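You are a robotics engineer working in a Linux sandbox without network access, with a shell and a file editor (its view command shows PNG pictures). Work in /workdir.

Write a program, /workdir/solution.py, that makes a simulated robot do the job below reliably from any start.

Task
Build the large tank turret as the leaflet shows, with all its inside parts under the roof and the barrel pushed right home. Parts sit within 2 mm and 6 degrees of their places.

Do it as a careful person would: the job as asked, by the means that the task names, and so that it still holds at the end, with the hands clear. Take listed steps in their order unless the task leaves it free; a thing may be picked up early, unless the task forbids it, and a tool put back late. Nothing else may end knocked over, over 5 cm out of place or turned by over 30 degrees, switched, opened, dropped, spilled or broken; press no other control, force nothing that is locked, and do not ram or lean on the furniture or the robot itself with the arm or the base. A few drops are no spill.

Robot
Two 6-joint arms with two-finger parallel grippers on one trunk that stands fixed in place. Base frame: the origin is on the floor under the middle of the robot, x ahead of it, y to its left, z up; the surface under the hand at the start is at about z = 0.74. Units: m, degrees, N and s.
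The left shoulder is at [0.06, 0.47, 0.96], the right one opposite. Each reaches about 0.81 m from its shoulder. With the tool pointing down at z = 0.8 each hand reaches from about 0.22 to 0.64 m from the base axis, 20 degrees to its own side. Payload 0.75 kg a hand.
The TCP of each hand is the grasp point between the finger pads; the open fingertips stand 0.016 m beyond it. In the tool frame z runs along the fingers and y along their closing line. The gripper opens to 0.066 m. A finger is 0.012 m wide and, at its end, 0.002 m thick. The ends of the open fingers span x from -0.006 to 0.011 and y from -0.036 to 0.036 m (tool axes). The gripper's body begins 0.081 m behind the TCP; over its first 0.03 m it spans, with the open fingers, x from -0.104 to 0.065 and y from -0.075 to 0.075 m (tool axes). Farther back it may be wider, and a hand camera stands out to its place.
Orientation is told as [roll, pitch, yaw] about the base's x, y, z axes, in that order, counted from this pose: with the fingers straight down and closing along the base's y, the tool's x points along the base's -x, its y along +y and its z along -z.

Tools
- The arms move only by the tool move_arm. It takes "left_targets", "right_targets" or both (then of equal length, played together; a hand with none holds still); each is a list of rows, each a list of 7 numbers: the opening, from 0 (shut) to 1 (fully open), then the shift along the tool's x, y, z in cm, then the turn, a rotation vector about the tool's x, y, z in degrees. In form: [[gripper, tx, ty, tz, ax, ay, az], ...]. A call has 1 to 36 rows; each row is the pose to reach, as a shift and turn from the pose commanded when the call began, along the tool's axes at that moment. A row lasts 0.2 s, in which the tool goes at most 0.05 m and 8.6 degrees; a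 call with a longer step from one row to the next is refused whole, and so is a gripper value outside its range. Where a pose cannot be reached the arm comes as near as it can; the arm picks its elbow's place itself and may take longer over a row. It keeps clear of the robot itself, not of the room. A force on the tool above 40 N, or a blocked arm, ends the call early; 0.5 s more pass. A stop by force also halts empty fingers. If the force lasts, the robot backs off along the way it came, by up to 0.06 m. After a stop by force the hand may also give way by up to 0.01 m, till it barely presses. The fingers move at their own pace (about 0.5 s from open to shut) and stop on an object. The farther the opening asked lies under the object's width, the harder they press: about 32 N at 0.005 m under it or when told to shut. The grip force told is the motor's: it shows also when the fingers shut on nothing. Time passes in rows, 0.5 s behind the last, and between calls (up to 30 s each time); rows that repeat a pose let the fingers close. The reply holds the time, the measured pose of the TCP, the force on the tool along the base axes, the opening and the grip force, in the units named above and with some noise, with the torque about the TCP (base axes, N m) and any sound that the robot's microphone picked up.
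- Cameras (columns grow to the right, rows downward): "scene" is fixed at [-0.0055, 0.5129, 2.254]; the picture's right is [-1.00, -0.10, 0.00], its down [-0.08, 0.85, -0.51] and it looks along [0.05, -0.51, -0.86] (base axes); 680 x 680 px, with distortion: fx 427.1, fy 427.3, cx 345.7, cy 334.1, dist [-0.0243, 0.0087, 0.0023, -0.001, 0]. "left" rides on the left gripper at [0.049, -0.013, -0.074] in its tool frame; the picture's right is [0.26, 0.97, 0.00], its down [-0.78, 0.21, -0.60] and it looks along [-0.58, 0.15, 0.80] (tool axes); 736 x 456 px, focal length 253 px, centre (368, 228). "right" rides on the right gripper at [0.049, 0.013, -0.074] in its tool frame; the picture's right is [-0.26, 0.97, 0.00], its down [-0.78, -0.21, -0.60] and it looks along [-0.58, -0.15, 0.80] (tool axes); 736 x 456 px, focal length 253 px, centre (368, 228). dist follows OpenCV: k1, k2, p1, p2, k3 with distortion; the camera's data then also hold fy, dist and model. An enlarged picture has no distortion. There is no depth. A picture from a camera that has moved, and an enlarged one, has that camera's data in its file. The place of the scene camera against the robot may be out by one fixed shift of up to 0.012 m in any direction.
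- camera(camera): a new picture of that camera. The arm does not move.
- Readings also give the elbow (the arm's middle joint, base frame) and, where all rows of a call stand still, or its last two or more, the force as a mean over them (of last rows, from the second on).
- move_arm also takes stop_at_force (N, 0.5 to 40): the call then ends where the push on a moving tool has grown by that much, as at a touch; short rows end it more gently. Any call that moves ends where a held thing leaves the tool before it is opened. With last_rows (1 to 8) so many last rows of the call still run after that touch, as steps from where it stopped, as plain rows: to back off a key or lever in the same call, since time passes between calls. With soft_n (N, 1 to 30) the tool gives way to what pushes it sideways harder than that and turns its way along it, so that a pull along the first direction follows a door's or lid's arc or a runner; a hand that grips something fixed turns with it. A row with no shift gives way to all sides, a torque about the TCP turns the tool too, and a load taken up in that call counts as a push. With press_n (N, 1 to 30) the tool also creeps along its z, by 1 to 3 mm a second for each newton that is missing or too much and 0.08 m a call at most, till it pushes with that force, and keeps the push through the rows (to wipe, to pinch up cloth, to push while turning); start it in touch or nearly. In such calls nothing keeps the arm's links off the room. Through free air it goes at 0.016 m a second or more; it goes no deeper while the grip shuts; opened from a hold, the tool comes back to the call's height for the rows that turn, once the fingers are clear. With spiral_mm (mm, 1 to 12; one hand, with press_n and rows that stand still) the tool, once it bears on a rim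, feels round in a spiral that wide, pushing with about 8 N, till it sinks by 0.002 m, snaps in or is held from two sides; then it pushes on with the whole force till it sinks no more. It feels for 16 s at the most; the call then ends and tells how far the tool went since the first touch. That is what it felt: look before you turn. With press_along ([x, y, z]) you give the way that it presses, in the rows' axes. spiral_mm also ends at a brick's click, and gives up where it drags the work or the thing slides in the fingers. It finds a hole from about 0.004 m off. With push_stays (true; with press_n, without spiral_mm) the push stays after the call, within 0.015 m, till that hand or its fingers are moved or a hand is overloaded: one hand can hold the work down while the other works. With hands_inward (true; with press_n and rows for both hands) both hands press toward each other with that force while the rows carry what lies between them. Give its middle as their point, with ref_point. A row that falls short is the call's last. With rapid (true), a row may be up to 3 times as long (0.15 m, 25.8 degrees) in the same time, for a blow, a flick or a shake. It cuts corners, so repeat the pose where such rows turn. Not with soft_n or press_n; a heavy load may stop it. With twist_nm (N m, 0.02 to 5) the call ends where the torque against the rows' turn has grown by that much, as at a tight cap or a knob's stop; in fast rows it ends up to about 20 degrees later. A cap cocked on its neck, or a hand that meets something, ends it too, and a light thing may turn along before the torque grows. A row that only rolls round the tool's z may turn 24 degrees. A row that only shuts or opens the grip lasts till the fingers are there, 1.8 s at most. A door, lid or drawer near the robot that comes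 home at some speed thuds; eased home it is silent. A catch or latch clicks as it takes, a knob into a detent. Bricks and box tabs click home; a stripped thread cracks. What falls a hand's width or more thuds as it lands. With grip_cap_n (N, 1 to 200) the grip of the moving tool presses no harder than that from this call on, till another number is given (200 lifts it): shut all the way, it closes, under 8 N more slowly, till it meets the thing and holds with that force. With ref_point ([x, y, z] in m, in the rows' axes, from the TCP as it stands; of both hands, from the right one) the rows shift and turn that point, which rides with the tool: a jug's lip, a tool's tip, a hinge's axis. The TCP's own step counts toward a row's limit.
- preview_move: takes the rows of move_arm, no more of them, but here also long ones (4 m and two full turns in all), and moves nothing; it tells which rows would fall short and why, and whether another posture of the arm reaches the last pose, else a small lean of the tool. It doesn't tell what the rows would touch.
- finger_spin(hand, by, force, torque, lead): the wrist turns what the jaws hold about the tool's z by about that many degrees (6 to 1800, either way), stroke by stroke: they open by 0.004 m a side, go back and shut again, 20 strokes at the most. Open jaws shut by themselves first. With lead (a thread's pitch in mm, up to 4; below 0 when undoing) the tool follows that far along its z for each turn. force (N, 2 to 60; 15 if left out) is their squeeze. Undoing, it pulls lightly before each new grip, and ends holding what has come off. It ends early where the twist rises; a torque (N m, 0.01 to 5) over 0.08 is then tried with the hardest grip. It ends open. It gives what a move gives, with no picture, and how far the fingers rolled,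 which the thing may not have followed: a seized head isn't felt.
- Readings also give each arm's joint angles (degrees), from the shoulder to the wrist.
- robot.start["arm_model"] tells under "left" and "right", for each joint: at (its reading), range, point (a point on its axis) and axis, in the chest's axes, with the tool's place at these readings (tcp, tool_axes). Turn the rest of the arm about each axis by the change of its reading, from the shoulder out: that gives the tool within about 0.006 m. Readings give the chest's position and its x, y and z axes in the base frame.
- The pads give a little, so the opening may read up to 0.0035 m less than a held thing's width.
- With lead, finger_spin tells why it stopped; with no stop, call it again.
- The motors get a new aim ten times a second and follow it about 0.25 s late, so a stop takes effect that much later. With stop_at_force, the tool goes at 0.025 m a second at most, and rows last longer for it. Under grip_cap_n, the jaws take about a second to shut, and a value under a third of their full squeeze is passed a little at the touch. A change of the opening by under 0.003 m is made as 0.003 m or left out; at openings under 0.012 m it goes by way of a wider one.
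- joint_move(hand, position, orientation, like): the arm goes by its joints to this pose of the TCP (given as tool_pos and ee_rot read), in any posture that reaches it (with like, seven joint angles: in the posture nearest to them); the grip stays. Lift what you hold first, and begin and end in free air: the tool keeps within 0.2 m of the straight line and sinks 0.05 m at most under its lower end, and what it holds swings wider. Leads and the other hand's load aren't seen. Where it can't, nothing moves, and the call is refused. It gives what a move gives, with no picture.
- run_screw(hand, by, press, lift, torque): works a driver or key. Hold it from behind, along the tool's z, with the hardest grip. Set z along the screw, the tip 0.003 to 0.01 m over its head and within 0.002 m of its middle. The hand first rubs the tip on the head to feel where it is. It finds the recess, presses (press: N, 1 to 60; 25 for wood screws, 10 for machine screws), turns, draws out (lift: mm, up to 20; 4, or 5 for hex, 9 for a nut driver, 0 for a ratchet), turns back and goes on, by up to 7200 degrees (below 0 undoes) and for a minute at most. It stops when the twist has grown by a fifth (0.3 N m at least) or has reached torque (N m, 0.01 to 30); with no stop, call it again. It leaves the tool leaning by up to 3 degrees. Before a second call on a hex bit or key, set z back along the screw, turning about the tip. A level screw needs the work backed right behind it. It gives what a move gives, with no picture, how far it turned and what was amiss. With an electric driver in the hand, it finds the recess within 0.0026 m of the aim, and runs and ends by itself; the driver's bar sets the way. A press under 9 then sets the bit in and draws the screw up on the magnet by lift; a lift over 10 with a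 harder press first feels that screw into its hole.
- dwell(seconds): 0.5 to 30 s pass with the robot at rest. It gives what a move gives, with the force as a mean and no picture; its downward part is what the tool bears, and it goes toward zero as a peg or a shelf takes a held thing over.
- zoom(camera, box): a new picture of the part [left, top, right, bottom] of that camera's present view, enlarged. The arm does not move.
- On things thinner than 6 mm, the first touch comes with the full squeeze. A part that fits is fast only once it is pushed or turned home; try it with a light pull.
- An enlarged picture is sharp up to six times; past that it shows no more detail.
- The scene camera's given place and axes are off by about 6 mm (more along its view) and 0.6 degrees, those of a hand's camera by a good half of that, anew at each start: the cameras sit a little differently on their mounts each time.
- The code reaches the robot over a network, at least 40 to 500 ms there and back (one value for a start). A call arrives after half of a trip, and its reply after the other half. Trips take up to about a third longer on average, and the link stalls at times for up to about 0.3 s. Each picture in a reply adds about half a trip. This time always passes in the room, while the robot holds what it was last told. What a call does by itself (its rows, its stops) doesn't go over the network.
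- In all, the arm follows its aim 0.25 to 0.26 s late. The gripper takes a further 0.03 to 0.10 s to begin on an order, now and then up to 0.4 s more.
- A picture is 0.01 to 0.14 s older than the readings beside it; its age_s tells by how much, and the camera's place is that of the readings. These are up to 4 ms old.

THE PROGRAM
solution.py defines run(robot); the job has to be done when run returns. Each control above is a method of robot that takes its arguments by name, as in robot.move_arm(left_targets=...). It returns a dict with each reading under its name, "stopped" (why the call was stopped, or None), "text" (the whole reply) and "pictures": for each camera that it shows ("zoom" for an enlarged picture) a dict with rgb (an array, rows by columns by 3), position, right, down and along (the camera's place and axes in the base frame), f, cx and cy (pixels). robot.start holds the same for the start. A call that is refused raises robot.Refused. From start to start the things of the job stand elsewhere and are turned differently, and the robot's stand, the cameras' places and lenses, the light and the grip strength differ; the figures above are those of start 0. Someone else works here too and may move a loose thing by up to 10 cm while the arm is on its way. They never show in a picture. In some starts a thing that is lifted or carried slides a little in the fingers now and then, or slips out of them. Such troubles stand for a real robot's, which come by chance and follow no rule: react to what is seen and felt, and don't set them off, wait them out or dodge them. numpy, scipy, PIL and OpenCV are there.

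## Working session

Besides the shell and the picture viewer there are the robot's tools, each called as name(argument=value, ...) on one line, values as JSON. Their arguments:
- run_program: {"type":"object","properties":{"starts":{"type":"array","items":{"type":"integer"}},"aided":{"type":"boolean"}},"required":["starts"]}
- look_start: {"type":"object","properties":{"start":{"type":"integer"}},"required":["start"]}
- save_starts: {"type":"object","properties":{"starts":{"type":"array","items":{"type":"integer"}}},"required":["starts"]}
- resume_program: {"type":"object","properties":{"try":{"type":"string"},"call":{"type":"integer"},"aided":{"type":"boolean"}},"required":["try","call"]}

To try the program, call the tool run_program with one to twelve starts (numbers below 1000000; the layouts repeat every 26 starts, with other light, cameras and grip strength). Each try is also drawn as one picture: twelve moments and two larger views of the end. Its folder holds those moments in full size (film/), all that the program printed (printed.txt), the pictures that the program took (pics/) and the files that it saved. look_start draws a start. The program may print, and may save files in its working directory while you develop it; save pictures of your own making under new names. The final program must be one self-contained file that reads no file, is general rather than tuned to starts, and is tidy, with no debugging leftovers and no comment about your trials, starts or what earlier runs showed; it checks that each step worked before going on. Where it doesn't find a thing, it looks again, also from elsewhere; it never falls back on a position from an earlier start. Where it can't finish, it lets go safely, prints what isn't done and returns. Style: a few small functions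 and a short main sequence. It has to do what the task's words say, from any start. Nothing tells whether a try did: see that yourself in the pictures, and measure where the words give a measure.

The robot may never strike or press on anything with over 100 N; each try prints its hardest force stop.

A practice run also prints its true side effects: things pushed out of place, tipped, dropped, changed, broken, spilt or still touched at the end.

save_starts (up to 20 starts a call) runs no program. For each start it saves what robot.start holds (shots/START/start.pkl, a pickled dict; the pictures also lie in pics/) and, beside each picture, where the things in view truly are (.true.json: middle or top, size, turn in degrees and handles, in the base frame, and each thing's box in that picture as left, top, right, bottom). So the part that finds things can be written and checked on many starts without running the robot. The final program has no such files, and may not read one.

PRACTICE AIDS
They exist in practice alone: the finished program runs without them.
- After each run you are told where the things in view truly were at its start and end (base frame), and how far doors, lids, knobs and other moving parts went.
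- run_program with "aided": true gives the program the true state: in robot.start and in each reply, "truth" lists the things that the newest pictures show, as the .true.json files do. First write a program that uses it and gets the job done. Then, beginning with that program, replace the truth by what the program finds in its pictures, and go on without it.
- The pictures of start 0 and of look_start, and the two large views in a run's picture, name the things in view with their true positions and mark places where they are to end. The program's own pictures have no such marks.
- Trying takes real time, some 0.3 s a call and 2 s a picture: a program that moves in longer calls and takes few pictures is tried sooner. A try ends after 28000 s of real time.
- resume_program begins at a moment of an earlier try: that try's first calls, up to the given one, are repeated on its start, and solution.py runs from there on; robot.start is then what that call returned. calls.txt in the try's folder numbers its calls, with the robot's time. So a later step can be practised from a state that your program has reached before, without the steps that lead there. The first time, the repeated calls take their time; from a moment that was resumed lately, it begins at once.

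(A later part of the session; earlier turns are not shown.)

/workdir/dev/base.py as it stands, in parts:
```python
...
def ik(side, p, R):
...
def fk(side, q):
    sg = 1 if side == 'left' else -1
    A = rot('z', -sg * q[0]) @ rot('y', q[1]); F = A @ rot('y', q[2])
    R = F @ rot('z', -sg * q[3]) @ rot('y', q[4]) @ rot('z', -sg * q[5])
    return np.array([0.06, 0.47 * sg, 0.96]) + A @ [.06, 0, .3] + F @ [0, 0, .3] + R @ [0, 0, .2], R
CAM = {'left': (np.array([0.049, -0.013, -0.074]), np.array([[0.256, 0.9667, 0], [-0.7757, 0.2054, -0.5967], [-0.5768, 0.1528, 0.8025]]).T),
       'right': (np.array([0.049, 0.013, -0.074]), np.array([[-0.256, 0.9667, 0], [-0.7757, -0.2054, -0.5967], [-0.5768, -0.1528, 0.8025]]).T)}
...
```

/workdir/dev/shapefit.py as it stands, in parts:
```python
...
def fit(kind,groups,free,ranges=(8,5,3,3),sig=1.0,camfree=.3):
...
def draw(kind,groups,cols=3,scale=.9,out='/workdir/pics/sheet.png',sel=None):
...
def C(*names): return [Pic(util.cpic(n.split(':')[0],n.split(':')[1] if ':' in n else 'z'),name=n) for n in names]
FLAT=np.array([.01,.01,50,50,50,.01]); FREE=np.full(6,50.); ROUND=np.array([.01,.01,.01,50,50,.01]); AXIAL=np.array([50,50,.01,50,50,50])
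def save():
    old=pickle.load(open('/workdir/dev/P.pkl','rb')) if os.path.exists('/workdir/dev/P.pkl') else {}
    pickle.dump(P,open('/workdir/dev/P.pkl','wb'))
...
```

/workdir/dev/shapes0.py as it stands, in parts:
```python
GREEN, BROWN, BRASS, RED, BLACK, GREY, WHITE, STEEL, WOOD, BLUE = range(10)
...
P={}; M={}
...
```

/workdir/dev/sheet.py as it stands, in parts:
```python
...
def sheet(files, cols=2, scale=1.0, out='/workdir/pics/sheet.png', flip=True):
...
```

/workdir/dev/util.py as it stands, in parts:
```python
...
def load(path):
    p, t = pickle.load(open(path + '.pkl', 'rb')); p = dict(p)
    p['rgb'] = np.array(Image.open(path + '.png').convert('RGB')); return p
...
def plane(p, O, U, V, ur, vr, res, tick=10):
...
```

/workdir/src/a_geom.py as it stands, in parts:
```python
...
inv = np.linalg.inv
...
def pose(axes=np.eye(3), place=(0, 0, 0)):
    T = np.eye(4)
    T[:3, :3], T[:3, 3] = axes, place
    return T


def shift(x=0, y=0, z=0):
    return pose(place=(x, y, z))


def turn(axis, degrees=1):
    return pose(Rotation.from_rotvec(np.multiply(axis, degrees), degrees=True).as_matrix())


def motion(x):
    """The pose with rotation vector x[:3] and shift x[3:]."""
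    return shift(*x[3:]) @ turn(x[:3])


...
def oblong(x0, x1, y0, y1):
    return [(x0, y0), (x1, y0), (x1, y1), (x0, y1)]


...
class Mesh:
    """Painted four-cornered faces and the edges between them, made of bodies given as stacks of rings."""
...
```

View /workdir/pics/sheet.png

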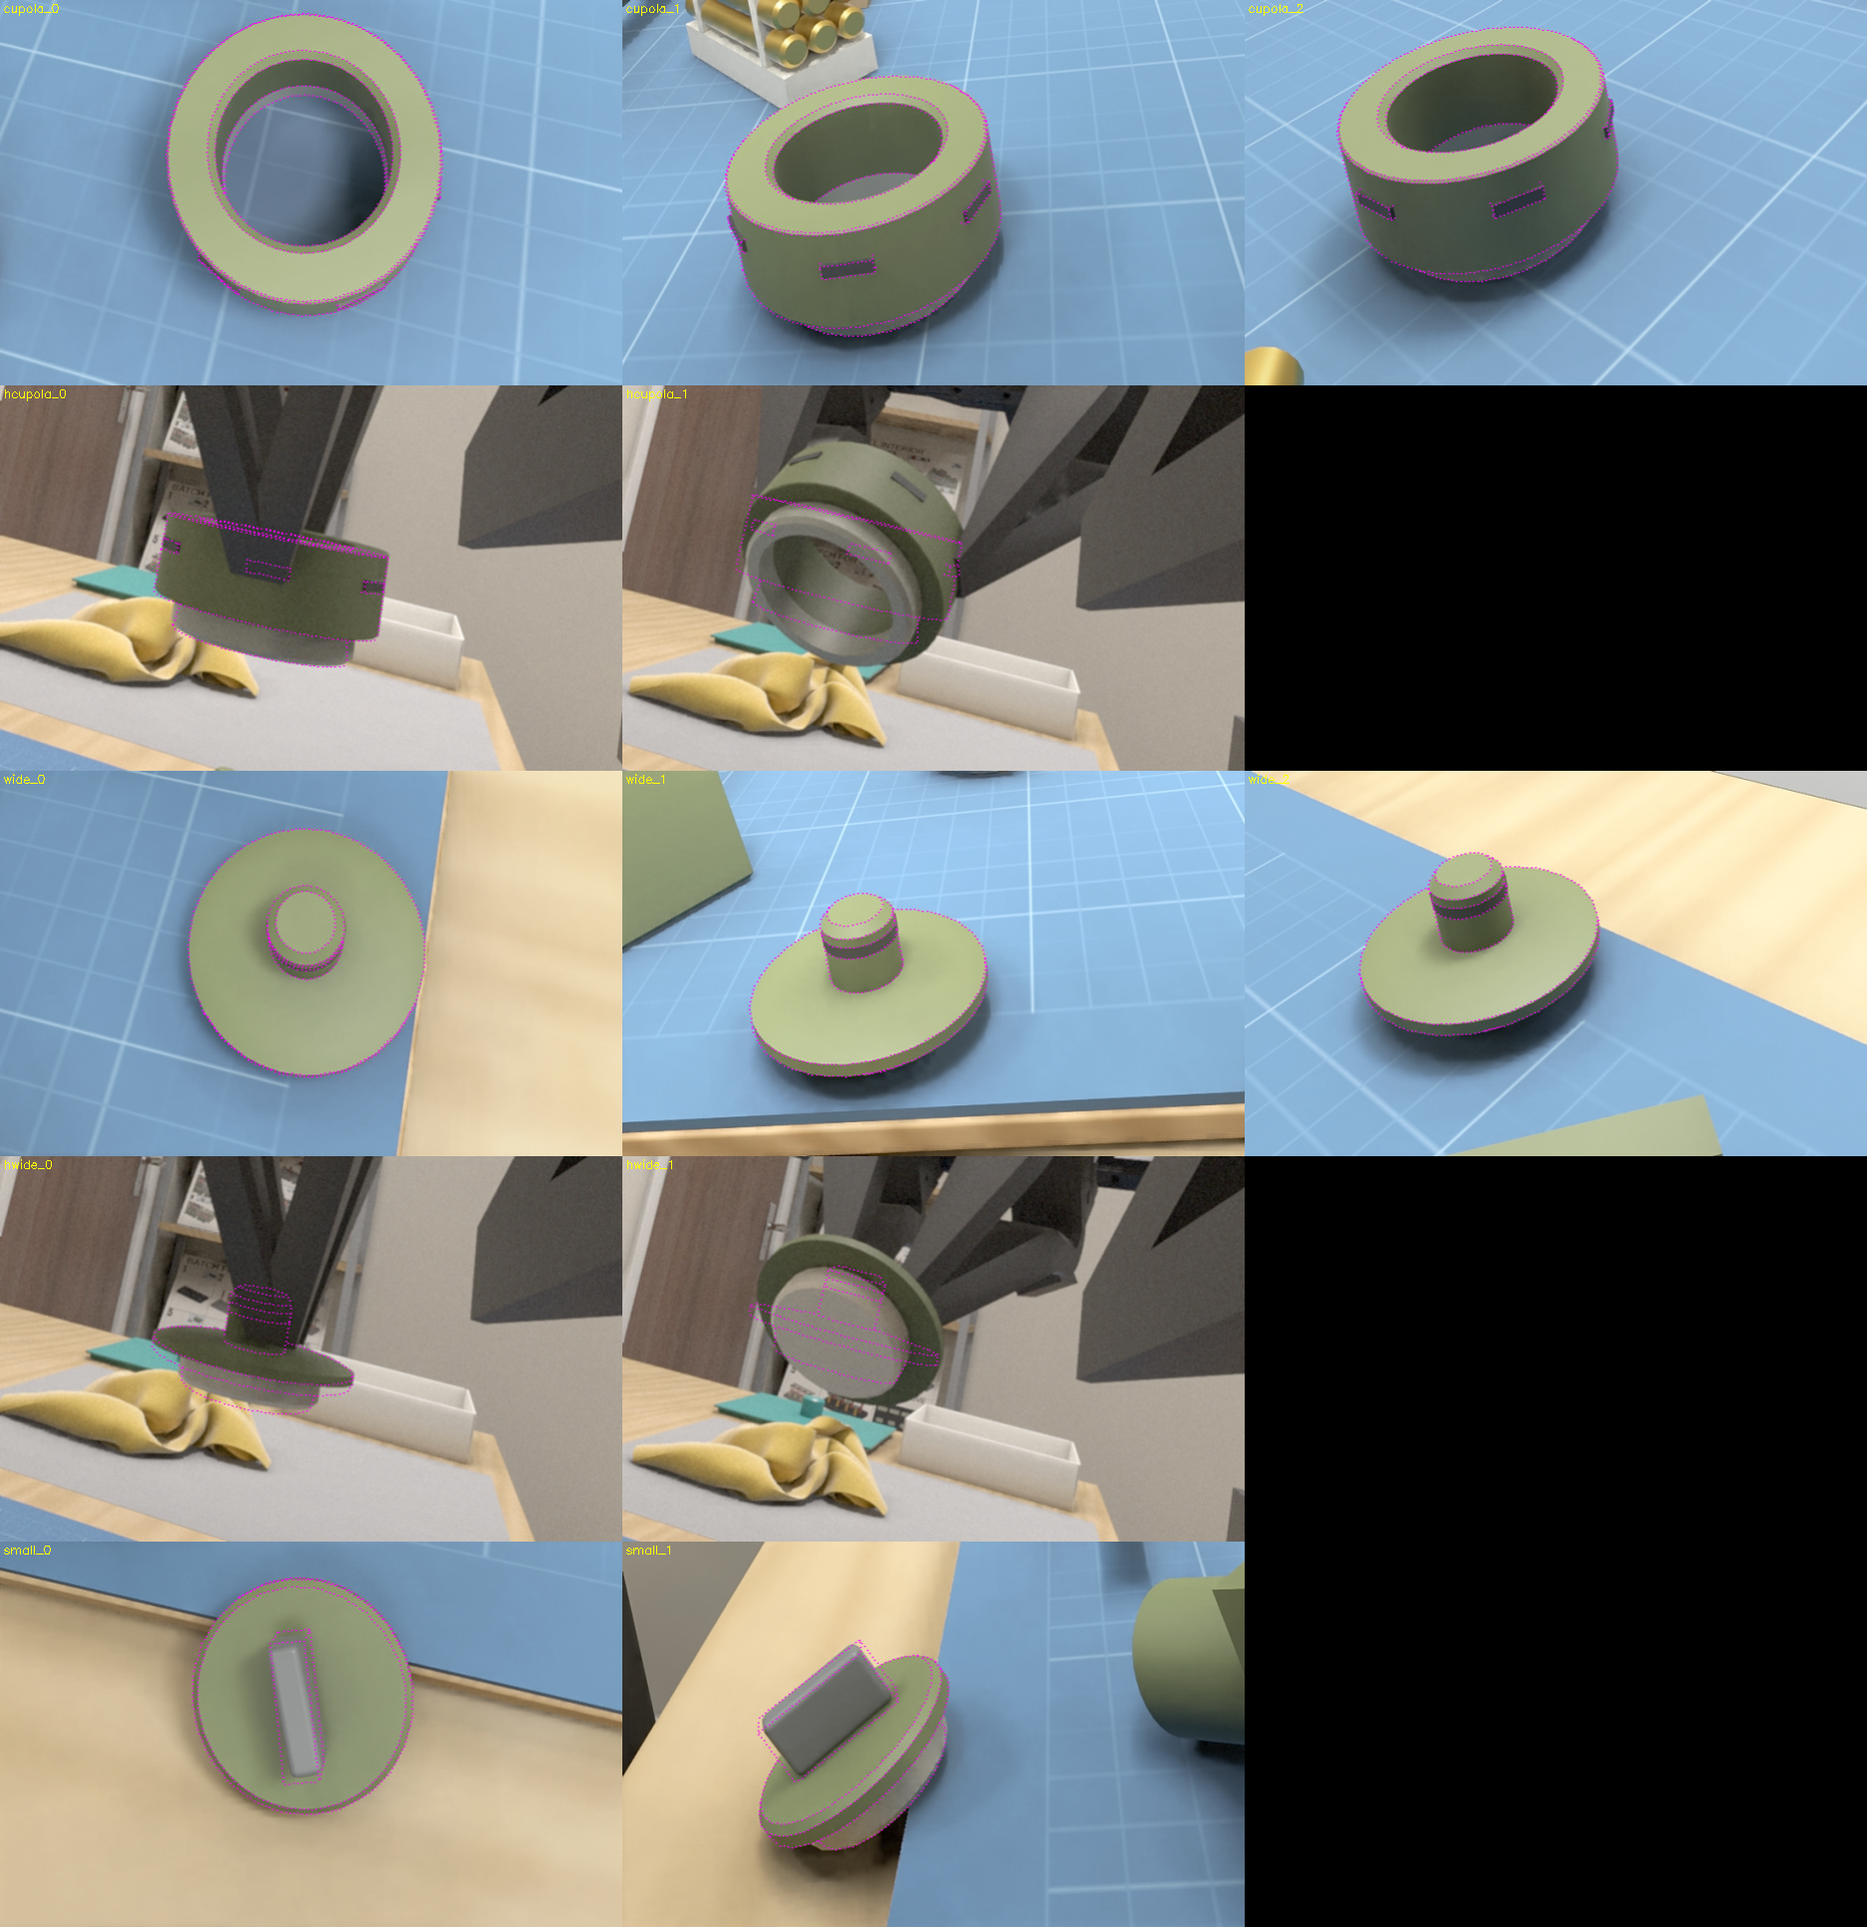

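```bash
cd /workdir; cat > /tmp/a.py <<'E'
exec(open('/workdir/dev/shapefit.py').read())
def at(x,y,yaw,z=0): return shift(x-435,y-50,z)@turn(Z,yaw)
old=pickle.load(open('/tmp/poses1.pkl','rb'))
GG={}
def go(kind,G,fixed=(),pre=(25,15,10),rg=(14,10,7,5,3)):
    if pre: fit(kind,G,[],pre)
    fit(kind,G,[k for k in P[kind] if k not in fixed],rg); GG[kind]=G
    draw(kind,G,out='/tmp/%s.png'%kind,scale=.85)
def held(n,name):
    tr=pickle.load(open('runs/010_start10/%s.pkl'%n,'rb'))[1]
    th=tr['things'] if isinstance(tr,dict) else tr
    t=max([t for t in th if name in t['name']],key=lambda t:t['centre'][2]); print(t)
    return at(t['centre'][0]*1e3,t['centre'][1]*1e3,t['yaw'],t['centre'][2]*1e3-748)
P['roof'].update({k:v for k,v in P['shell'].items() if k[:2] in('ox','oy')}); P['roof'].update(lh=6,t=3,rh=6,d4=17.5,d3=17,d2=15.5,d1=12,sh=7.5)
go('roof',[[at(534,398,-105,6)@shift(-1),C('roof_0','roof_1','roof_a','roof_b','roof_a:z0'),FLAT],[held('hroof_0','roof')@shift(z=-6),C('hroof_0'),FREE]],('ox0','lh'),pre=(15,10,6))
go('mantlet',[[at(339,-278,142,15)@turn(Y,16)@shift(-16,0,-19),C('mantlet_0','mantlet_1','mantlet_2'),FREE],[held('hmantlet_0','mantlet')@shift(-16,0,-19),C('hmantlet_0'),FREE]][:1],(),pre=(40,30,20,12,8))
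go('barrel',[[at(323,-113,-90,16)@shift(-94.5),C('barrel_0','barrel_1','barrel_2'),np.array([.01,50,50,50,50,50])]],(),pre=(15,10,6))
Image.fromarray(np.vstack([np.array(Image.open('/tmp/%s.png'%k)) for k in GG])).save('pics/sheet.png')
old.update({k:[g[0] for g in G] for k,G in GG.items()}); pickle.dump(old,open('/tmp/poses1.pkl','wb'))
save()
E
time python /tmp/a.py
```

```text
{'name': 'turret roof', 'centre': [0.409, 0.02, 0.903], 'size': [0.175, 0.123, 0.024], 'yaw': -2.0, 'tilt': 3, 'foot_top_z': [0.886, 0.919]}
  pose [ 99.25 348.79   6.06] [   0.06    0.11 -104.89]
  pose [-26.08 -34.85 149.2 ] [-0.4   0.48  0.65]
roof oy0=25.16? ox1=79.00? oy1=38.69? ox2=61.82? oy2=50.55? ox3=35.22? oy3=59.71 ox4=-1.32? oy4=61.97 ox5=-32.95? oy5=55.59? ox6=-59.79? oy6=47.50? ox7=-79.31 oy7=36.72 ox8=-88.21 oy8=18.99? t=3.23 li=4.99? lb=2.46 rh=6.03 rc=-0.00 ax=-2.19 ay=27.28 ai=19.01 ao=23.02 bx=5.84 by=-28.07 bi=13.37 bo=17.41 dr=11.04 d1=13.32? dr2=10.88 d2=14.50 dr3=4.15? d3=13.88? d4=14.55? x1=-46.46 x2=-69.60 sx=53.51 sy=24.11 sr=4.56 sh=6.56
  pose [ 99.41 348.72   6.06] [   0.09    0.2  -105.3 ]
  pose [-24.56 -36.17 149.03] [-0.89  0.3   2.45]
{'name': 'turret mantlet', 'centre': [0.372, -0.02, 0.907], 'size': [0.032, 0.04, 0.038], 'yaw': 178.0, 'tilt': 14, 'foot_top_z': [0.884, 0.93]}
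  pose [ -80.17 -341.66    1.32] [  0.1   16.85 141.58]
mantlet t=5.12 w=20.09 h=38.64 r=11.09 l=31.41 z=19.51 hr=4.64 hc=6.33 hd=1.43
  pose [ -80.32 -341.26    0.62] [ -0.05  16.29 141.72]
  pose [-112.66  -68.89   16.49] [ -0.     0.15 -89.92]
barrel pl=25.24? pr=4.51 pc=1.16? pt=3.31? r0=6.94 r1=4.23 l1=205.00? r2=4.80 l=212.06?
  pose [-112.66  -69.96   16.36] [ -0.    -0.03 -89.97]
real	0m5.139s
user	0m6.716s
sys	0m0.080s
```

View /workdir/pics/sheet.png

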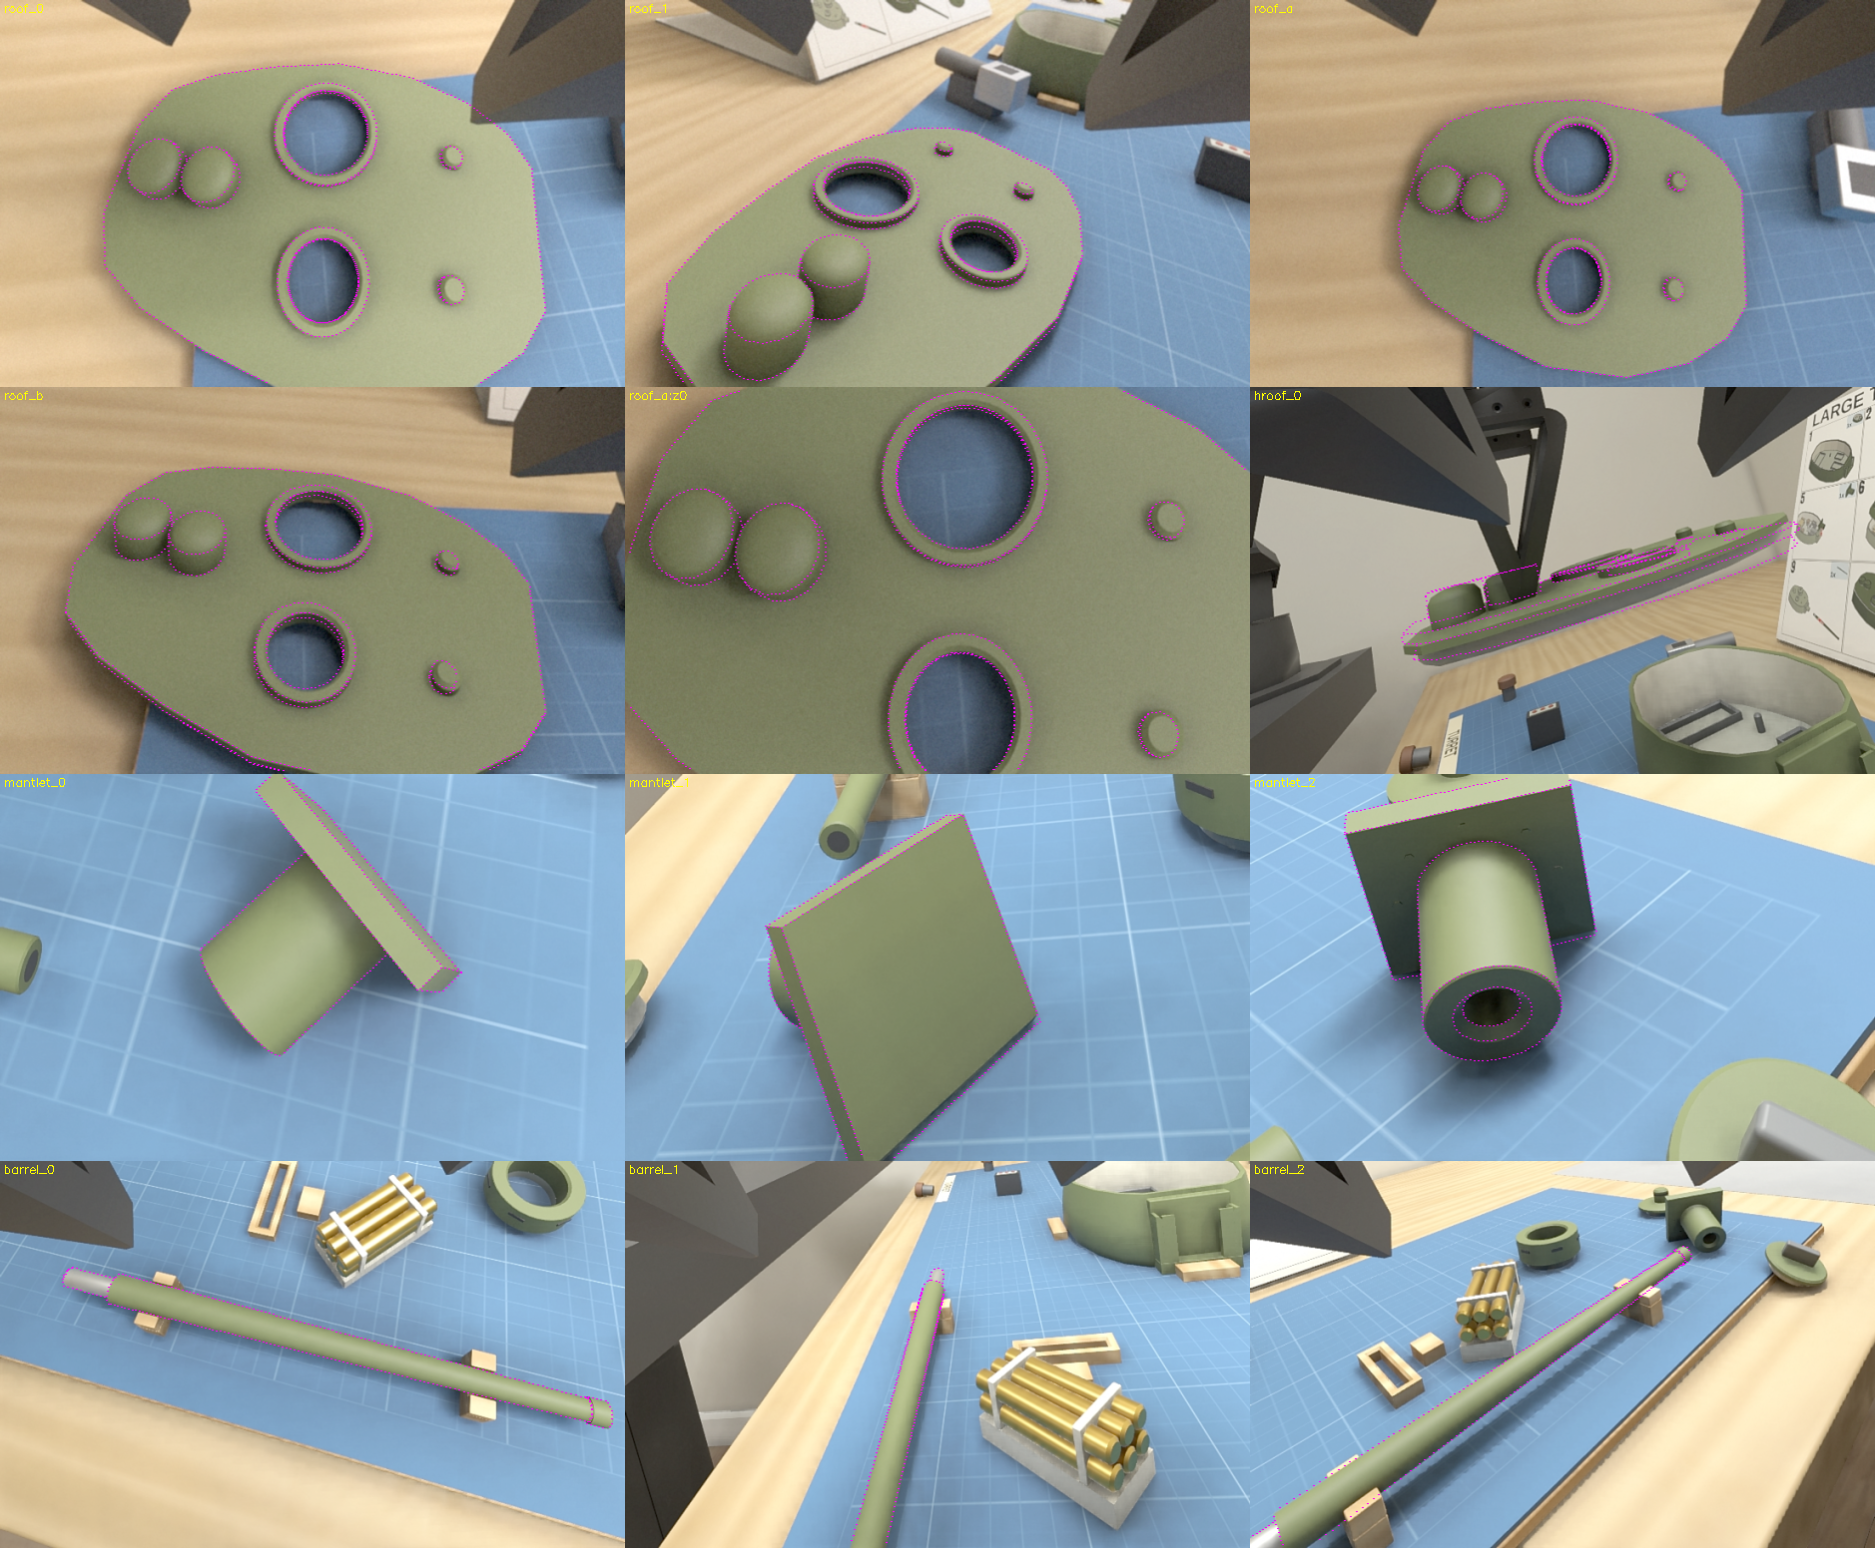

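```bash
cd /workdir; cat > /tmp/a.py <<'E'
exec(open('/workdir/dev/shapefit.py').read())
def at(x,y,yaw,z=0): return shift(x-435,y-50,z)@turn(Z,yaw)
old=pickle.load(open('/tmp/poses1.pkl','rb'))
P['roof'].update(lh=6,t=3.5,rh=6.3,d4=17,d3=16.3,dr3=6,d2=14.6,dr2=9.8,d1=12,dr=11,li=3.3,lb=4.5,rc=.8,ai=18.3,bi=13)
G=[[old['roof'][0],C('roof_0','roof_1','roof_a','roof_b','roof_a:z0'),np.array([.01,.01,50,50,50,50])],[at(409,20,-2,155)@turn(Y,-3)@shift(z=-6),C('hroof_0'),FREE]]
fit('roof',G,[],(12,8,5))
fit('roof',G,'lh t rh d4 d3 d2 d1 dr dr2 li lb rc ai bi ao bo sh sr ax ay bx by x1 x2 sx sy'.split(),(6,5,4,3),sig=.5)
draw('roof',G,sel=['hroof_0','roof_a:z0'],cols=1,scale=1.6,out='/tmp/r.png')
ims=[Image.open('runs/010_start10/hmantlet_%dz.png'%k).rotate(180).resize((588,365)) for k in range(3)]+[Image.open('runs/010_start10/hroof_2z.png').rotate(180).resize((588,365))]
r=Image.open('/tmp/r.png'); W=Image.new('RGB',(r.width+588,1460)); W.paste(r,(0,0))
for k,i in enumerate(ims): W.paste(Image.fromarray((255*(np.array(i)/255)**.6).astype('u1')),(r.width,365*k))
W.save('pics/sheet.png'); save()
E
time python /tmp/a.py
```

```text
  pose [ 99.39 348.71   5.83] [   0.1     0.23 -105.27]
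  pose [-25.49 -27.61 149.12] [-0.17 -3.41 -2.81]
roof lh=5.98 t=3.05 rh=5.92 d4=17.91? d3=17.15? d2=15.27? d1=13.60? dr=11.06 dr2=10.04? li=3.14? lb=5.25? rc=-0.01 ai=19.00 bi=13.36 ao=23.01 bo=17.41 sh=6.39 sr=4.58 ax=-2.21 ay=27.24 bx=5.84 by=-28.07 x1=-46.46 x2=-69.66 sx=53.52 sy=24.19
  pose [ 99.41 348.71   6.24] [   0.11    0.23 -105.32]
  pose [-25.46 -29.91 149.73] [-0.02 -3.35 -1.84]
real	0m3.397s
user	0m4.288s
sys	0m0.076s
```

View /workdir/pics/sheet.png

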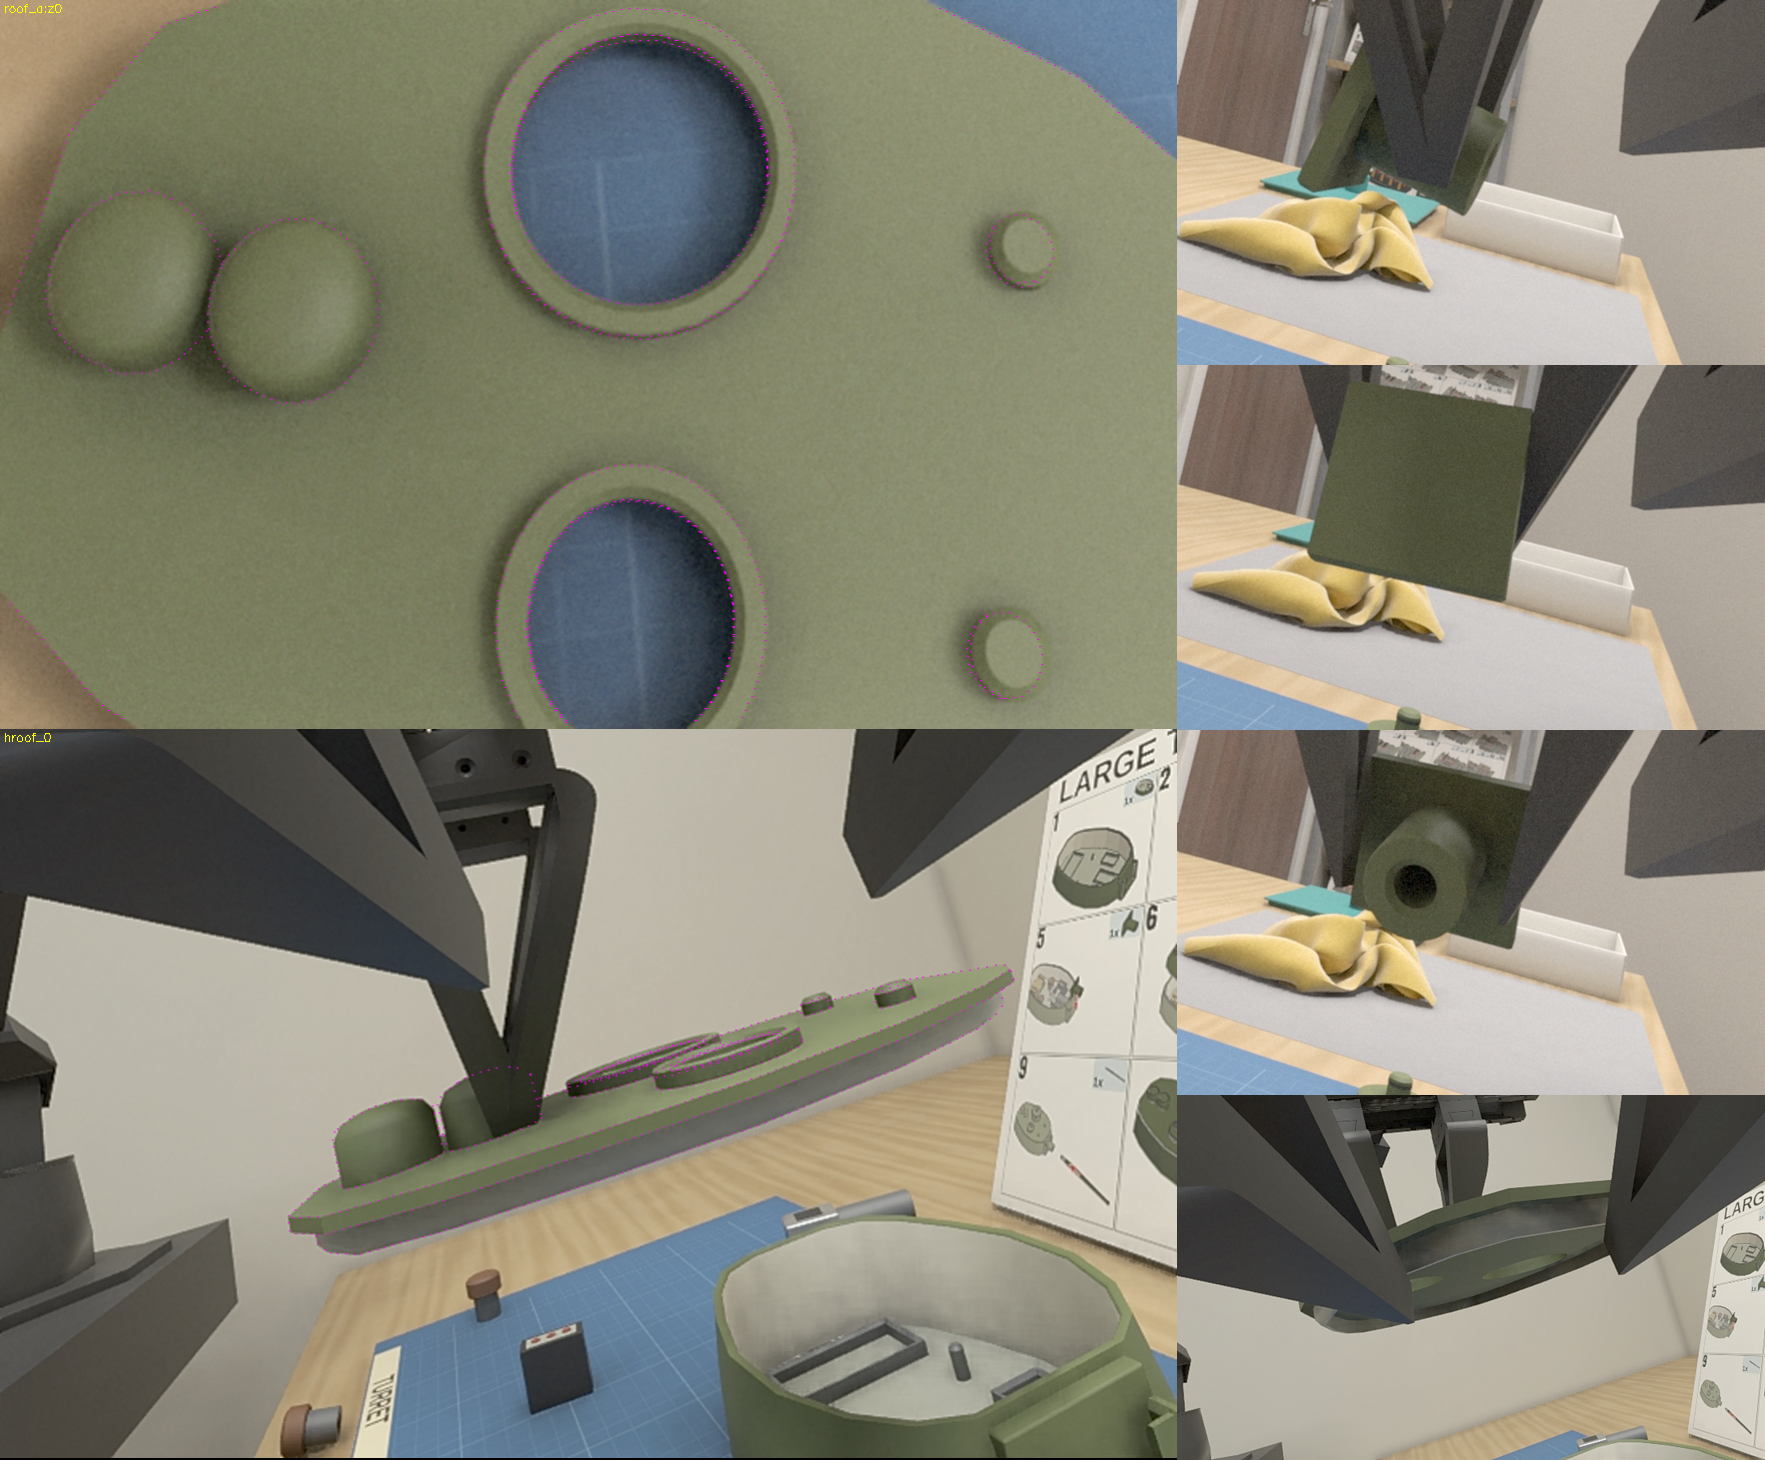

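```bash
cd /workdir; ls runs/008_start10; sed -n '/^def run/,$p' runs/008_start10/solution.py; grep -n "grip\|own" runs/008_start10/printed.txt | head -20; cat runs/008_start10/calls.txt | head -50
```

```text
calls.txt
down.pkl
down.png
film
film.png
grip0.pkl
grip0.png
grip0z.pkl
grip0z.png
grip1.pkl
grip1.png
grip1z.pkl
grip1z.png
grip2.pkl
grip2.png
grip2z.pkl
grip2z.png
grip3.pkl
grip3.png
grip3z.pkl
grip3z.png
own0.pkl
own0.png
own1.pkl
own1.png
own2.pkl
own2.png
own3.pkl
own3.png
pics
pre.pkl
pre.png
printed.txt
shut.pkl
shut.png
solution.py
up.pkl
up.png
def run(robot):
    A = {'left': Arm(robot,'left'), 'right': Arm(robot,'right')}
    L, R = A['left'], A['right']
    R.swing([0.36,-0.13,0.98], tool(80,70))
    for k,(yaw,g) in enumerate([(0,1),(0,0.3),(-90,1),(-45,1)]):
        L.swing([0.37,0.05,0.93], tool(yaw,0), g=g, hold=4)
        c = shot(robot,'right',f'grip{k}')
        zoom_at(robot,'right',c,[0.37,0.05,0.96],.13,f'grip{k}z')
        shot(robot,'left',f'own{k}')
    R.swing([0.35,-0.3,1.0], tool(0,0))
    L.swing([0.49,0.19,0.86], tool(0,0), g=1, hold=2)
    shot(robot,'left','pre')
    L.go([0.49,0.19,0.792], step=.015, hold=2)
    shot(robot,'left','down')
    L.go(g=0, hold=5); print(L.last['text'])
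    shot(robot,'left','shut')
    L.go([0.49,0.19,0.84], step=.005, hold=3); print(L.last['text'])
    shot(robot,'left','up'); tr(robot.camera(camera='scene'))
    L.go([0.49,0.19,0.795], step=.005, hold=3)
    L.go(g=.6, hold=4)
    L.go([0.49,0.19,0.88])
    tr(robot.camera(camera='scene'))
1 5.1 s move_arm
2 7.2 s move_arm
3 7.5 s camera
4 8.0 s zoom
5 8.4 s camera
6 10.7 s move_arm
7 10.9 s camera
8 11.5 s zoom
9 12.0 s camera
10 16.2 s move_arm
11 16.4 s camera
12 16.9 s zoom
13 17.5 s camera
14 20.5 s move_arm
15 20.8 s camera
16 21.3 s zoom
17 21.8 s camera
18 26.4 s move_arm
19 28.8 s move_arm
20 29.0 s camera
21 31.4 s move_arm
22 31.6 s camera
23 34.3 s move_arm
24 34.5 s camera
25 38.1 s move_arm
26 38.4 s camera
27 38.9 s camera
28 42.1 s move_arm
29 44.1 s move_arm
30 45.7 s move_arm
31 45.9 s camera
```

```bash
cd /workdir; cat > dev/fing.py <<'E'
exec(open('/workdir/dev/shapefit.py').read())
import base
XC={'left':[0.55,-0.02,0.01,-1.8,0.4,-0.17,-0.04,0.11,-0.05,-1.63,1.55,0.85,0.03,-0.02,0,0.85,1.28,-0.7],'right':[-0.57,-0.11,0.27,1.93,-0.48,-0.09,0.16,0.01,-0.11,-4.17,-5.93,4.58,-0.01,-0.02,0,0.98,-2.35,0.68]}
def camT(p):
    u,_,v=np.linalg.svd(np.array([p['right'],p['down'],p['along']]).T); return pose(u@v,np.array(p['position'])*1000)
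MOUNT={s:pose(Rotation.from_matrix(base.CAM[s][1]).as_matrix(),base.CAM[s][0]*1000) for s in XC}
def FK(side,q): p,R=base.fk(side,q); return pose(R,p*1000)
def tool_of(p,side):
    t=camT(p)@inv(MOUNT[side]); q=base.ik(side,t[:3,3]/1000,t[:3,:3]); x=np.array(XC[side])
    return motion(x[12:])@FK(side,q+x[:6])
def cam_of(p,side): return tool_of(p,side)@MOUNT[side]@motion(np.array(XC[side][6:12]))
def other(k):
    own=util.load('runs/008_start10/own%d'%k); g=util.load('runs/008_start10/grip%d'%k); z=util.load('runs/008_start10/grip%dz'%k)
    z['T']=inv(tool_of(own,'left'))@cam_of(g,'right')@inv(camT(g))@camT(z); own['T']=MOUNT['left']@motion(np.array(XC['left'][6:12]))
    return z,own
E
cat > /tmp/a.py <<'E'
exec(open('/workdir/dev/fing.py').read())
ims=[]
for k,y in ((0,-33),(1,-10)):
    z,o=other(k); print(z['T'][:3,3]); ims.append(util.plane(z,[0,y,0],[1,0,0],[0,0,-1],(-40,50),(-25,100),.2))
z,o=other(2); print(z['T'][:3,3]); ims.append(util.plane(z,[0,0,0],[0,1,0],[0,0,-1],(-75,75),(-25,100),.2))
Image.fromarray((255*(np.hstack(ims)/255)**.8).astype('u1')).save('pics/rect.png')
E
python /tmp/a.py
```

```text
[  26.63 -265.07  -34.  ]
[  29.06 -264.12  -32.92]
[-262.5   -30.2   -31.54]
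```

View /workdir/pics/rect.png

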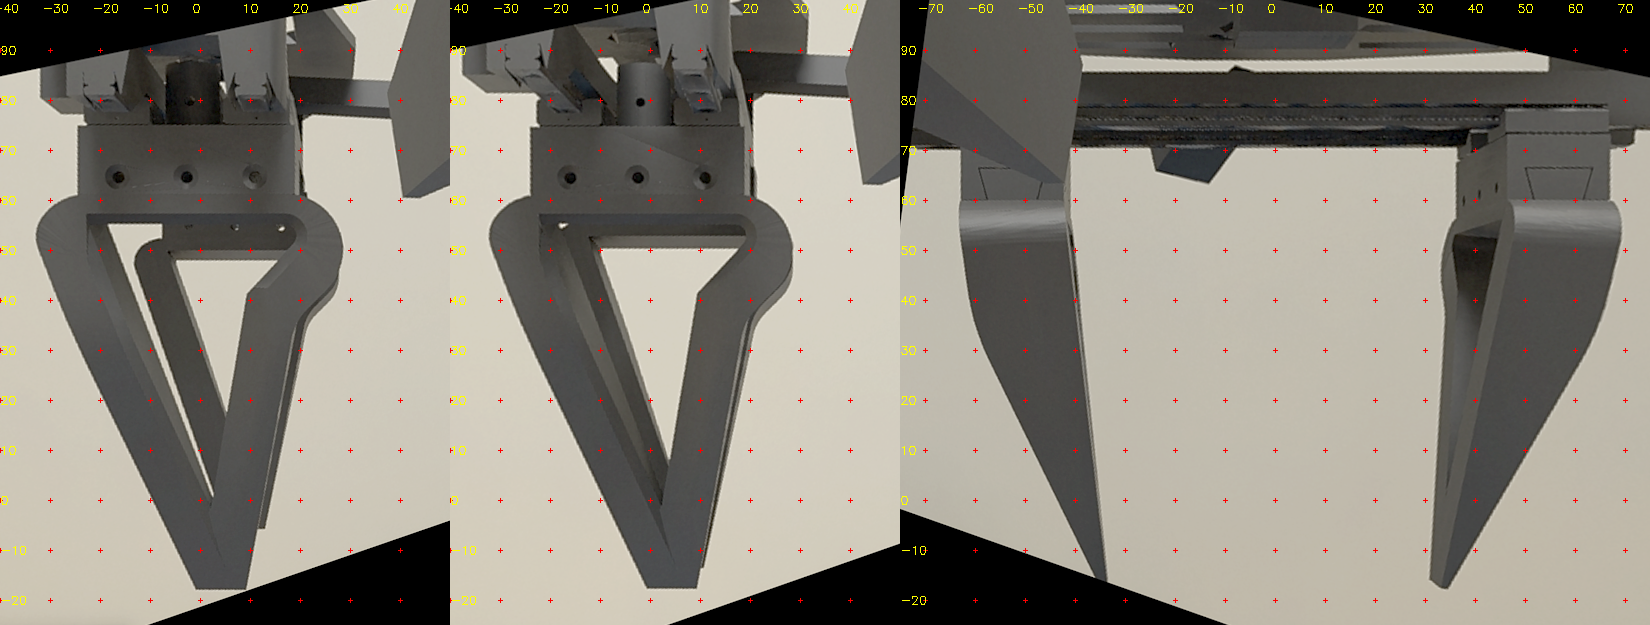

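```bash
cd /workdir; cat >> dev/shapes0.py <<'E'
P['finger']=dict(z0=16.5,a0=-.7,b0=9.3,i0=0,o0=2.2, z1=-30,a1=-21,b1=17.5,i1=3.5,o1=21, z2=-42,a2=-27,b2=25,i2=4.3,o2=23.5, z3=-55,a3=-32,b3=28,i3=5.3,o3=24.5,half=33)
def fingers(p,half):
    out=[]
    for s in (1,-1):
        R=[np.c_[oblong(p['a%d'%k],p['b%d'%k],*sorted((s*(half+p['i%d'%k]),s*(half+p['o%d'%k])))),[p['z%d'%k]]*4] for k in (3,2,1,0)]
        out.append((np.array([0*R[0]+R[0].mean(0)]+R+[0*R[0]+R[-1].mean(0)]),BLACK))
    return Mesh(*out)
M['finger']=lambda p: fingers(p,p['half'])
E
cat > /tmp/a.py <<'E'
exec(open('/workdir/dev/fing.py').read())
G=[]
for k in (0,2,3):
    z,o=other(k); G.append([np.eye(4),[Pic(z,name='side%d'%k)],np.array([.1,.1,.1,.5,.5,.5])])
G.append([np.eye(4),[Pic(other(k)[1],name='ownL') for k in (0,2,3)],np.array([.1,.1,.1,.5,.5,.5])])
R=[]
for n in ('grip0','grip0z'):
    g=util.load('runs/008_start10/'+n); g['T']=MOUNT['right']@motion(np.array(XC['right'][6:12])); R.append(Pic(g,name='ownR'))
G.append([np.eye(4),R,np.array([.1,.1,.1,.5,.5,.5])])
fit('finger',G,[],(12,8))
fit('finger',G,[k for k in P['finger'] if k not in ('z0','z1','z2','z3','half','i0')],(10,8,6,4,3),camfree=.01)
draw('finger',G,cols=3,scale=.9); save()
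E
python /tmp/a.py
```

```text
  pose [ 0.18  1.03 -0.02] [ 0.03 -0.59  0.08]
  pose [-4.08 -0.8   0.14] [-0.2   0.58  0.01]
  pose [-0.04 -1.15 -0.06] [-0.3  -1.26  0.95]
  pose [-0.21  0.07 -0.04] [-0.29 -0.5  -0.23]
  pose [ 0.09  0.34 -0.86] [ 0.5  -0.49  0.53]
finger a0=-1.03? b0=8.92? o0=1.64 a1=-19.11? b1=17.71? i1=4.92 o1=22.39 a2=-23.84? b2=25.31? i2=5.43 o2=25.20 a3=-31.41? b3=28.70? i3=5.11 o3=24.74
  pose [ 0.49 -2.59  0.18] [-0.22 -0.37  0.19]
  pose [-1.95 -0.5   0.01] [-0.12  0.46 -0.31]
  pose [-0.91 -1.87  0.29] [ 0.15 -0.95  0.12]
  pose [-0.53 -0.07 -0.02] [-0.64 -0.45 -0.29]
  pose [ 0.45  0.08 -1.35] [ 0.43 -0.22  0.34]
```

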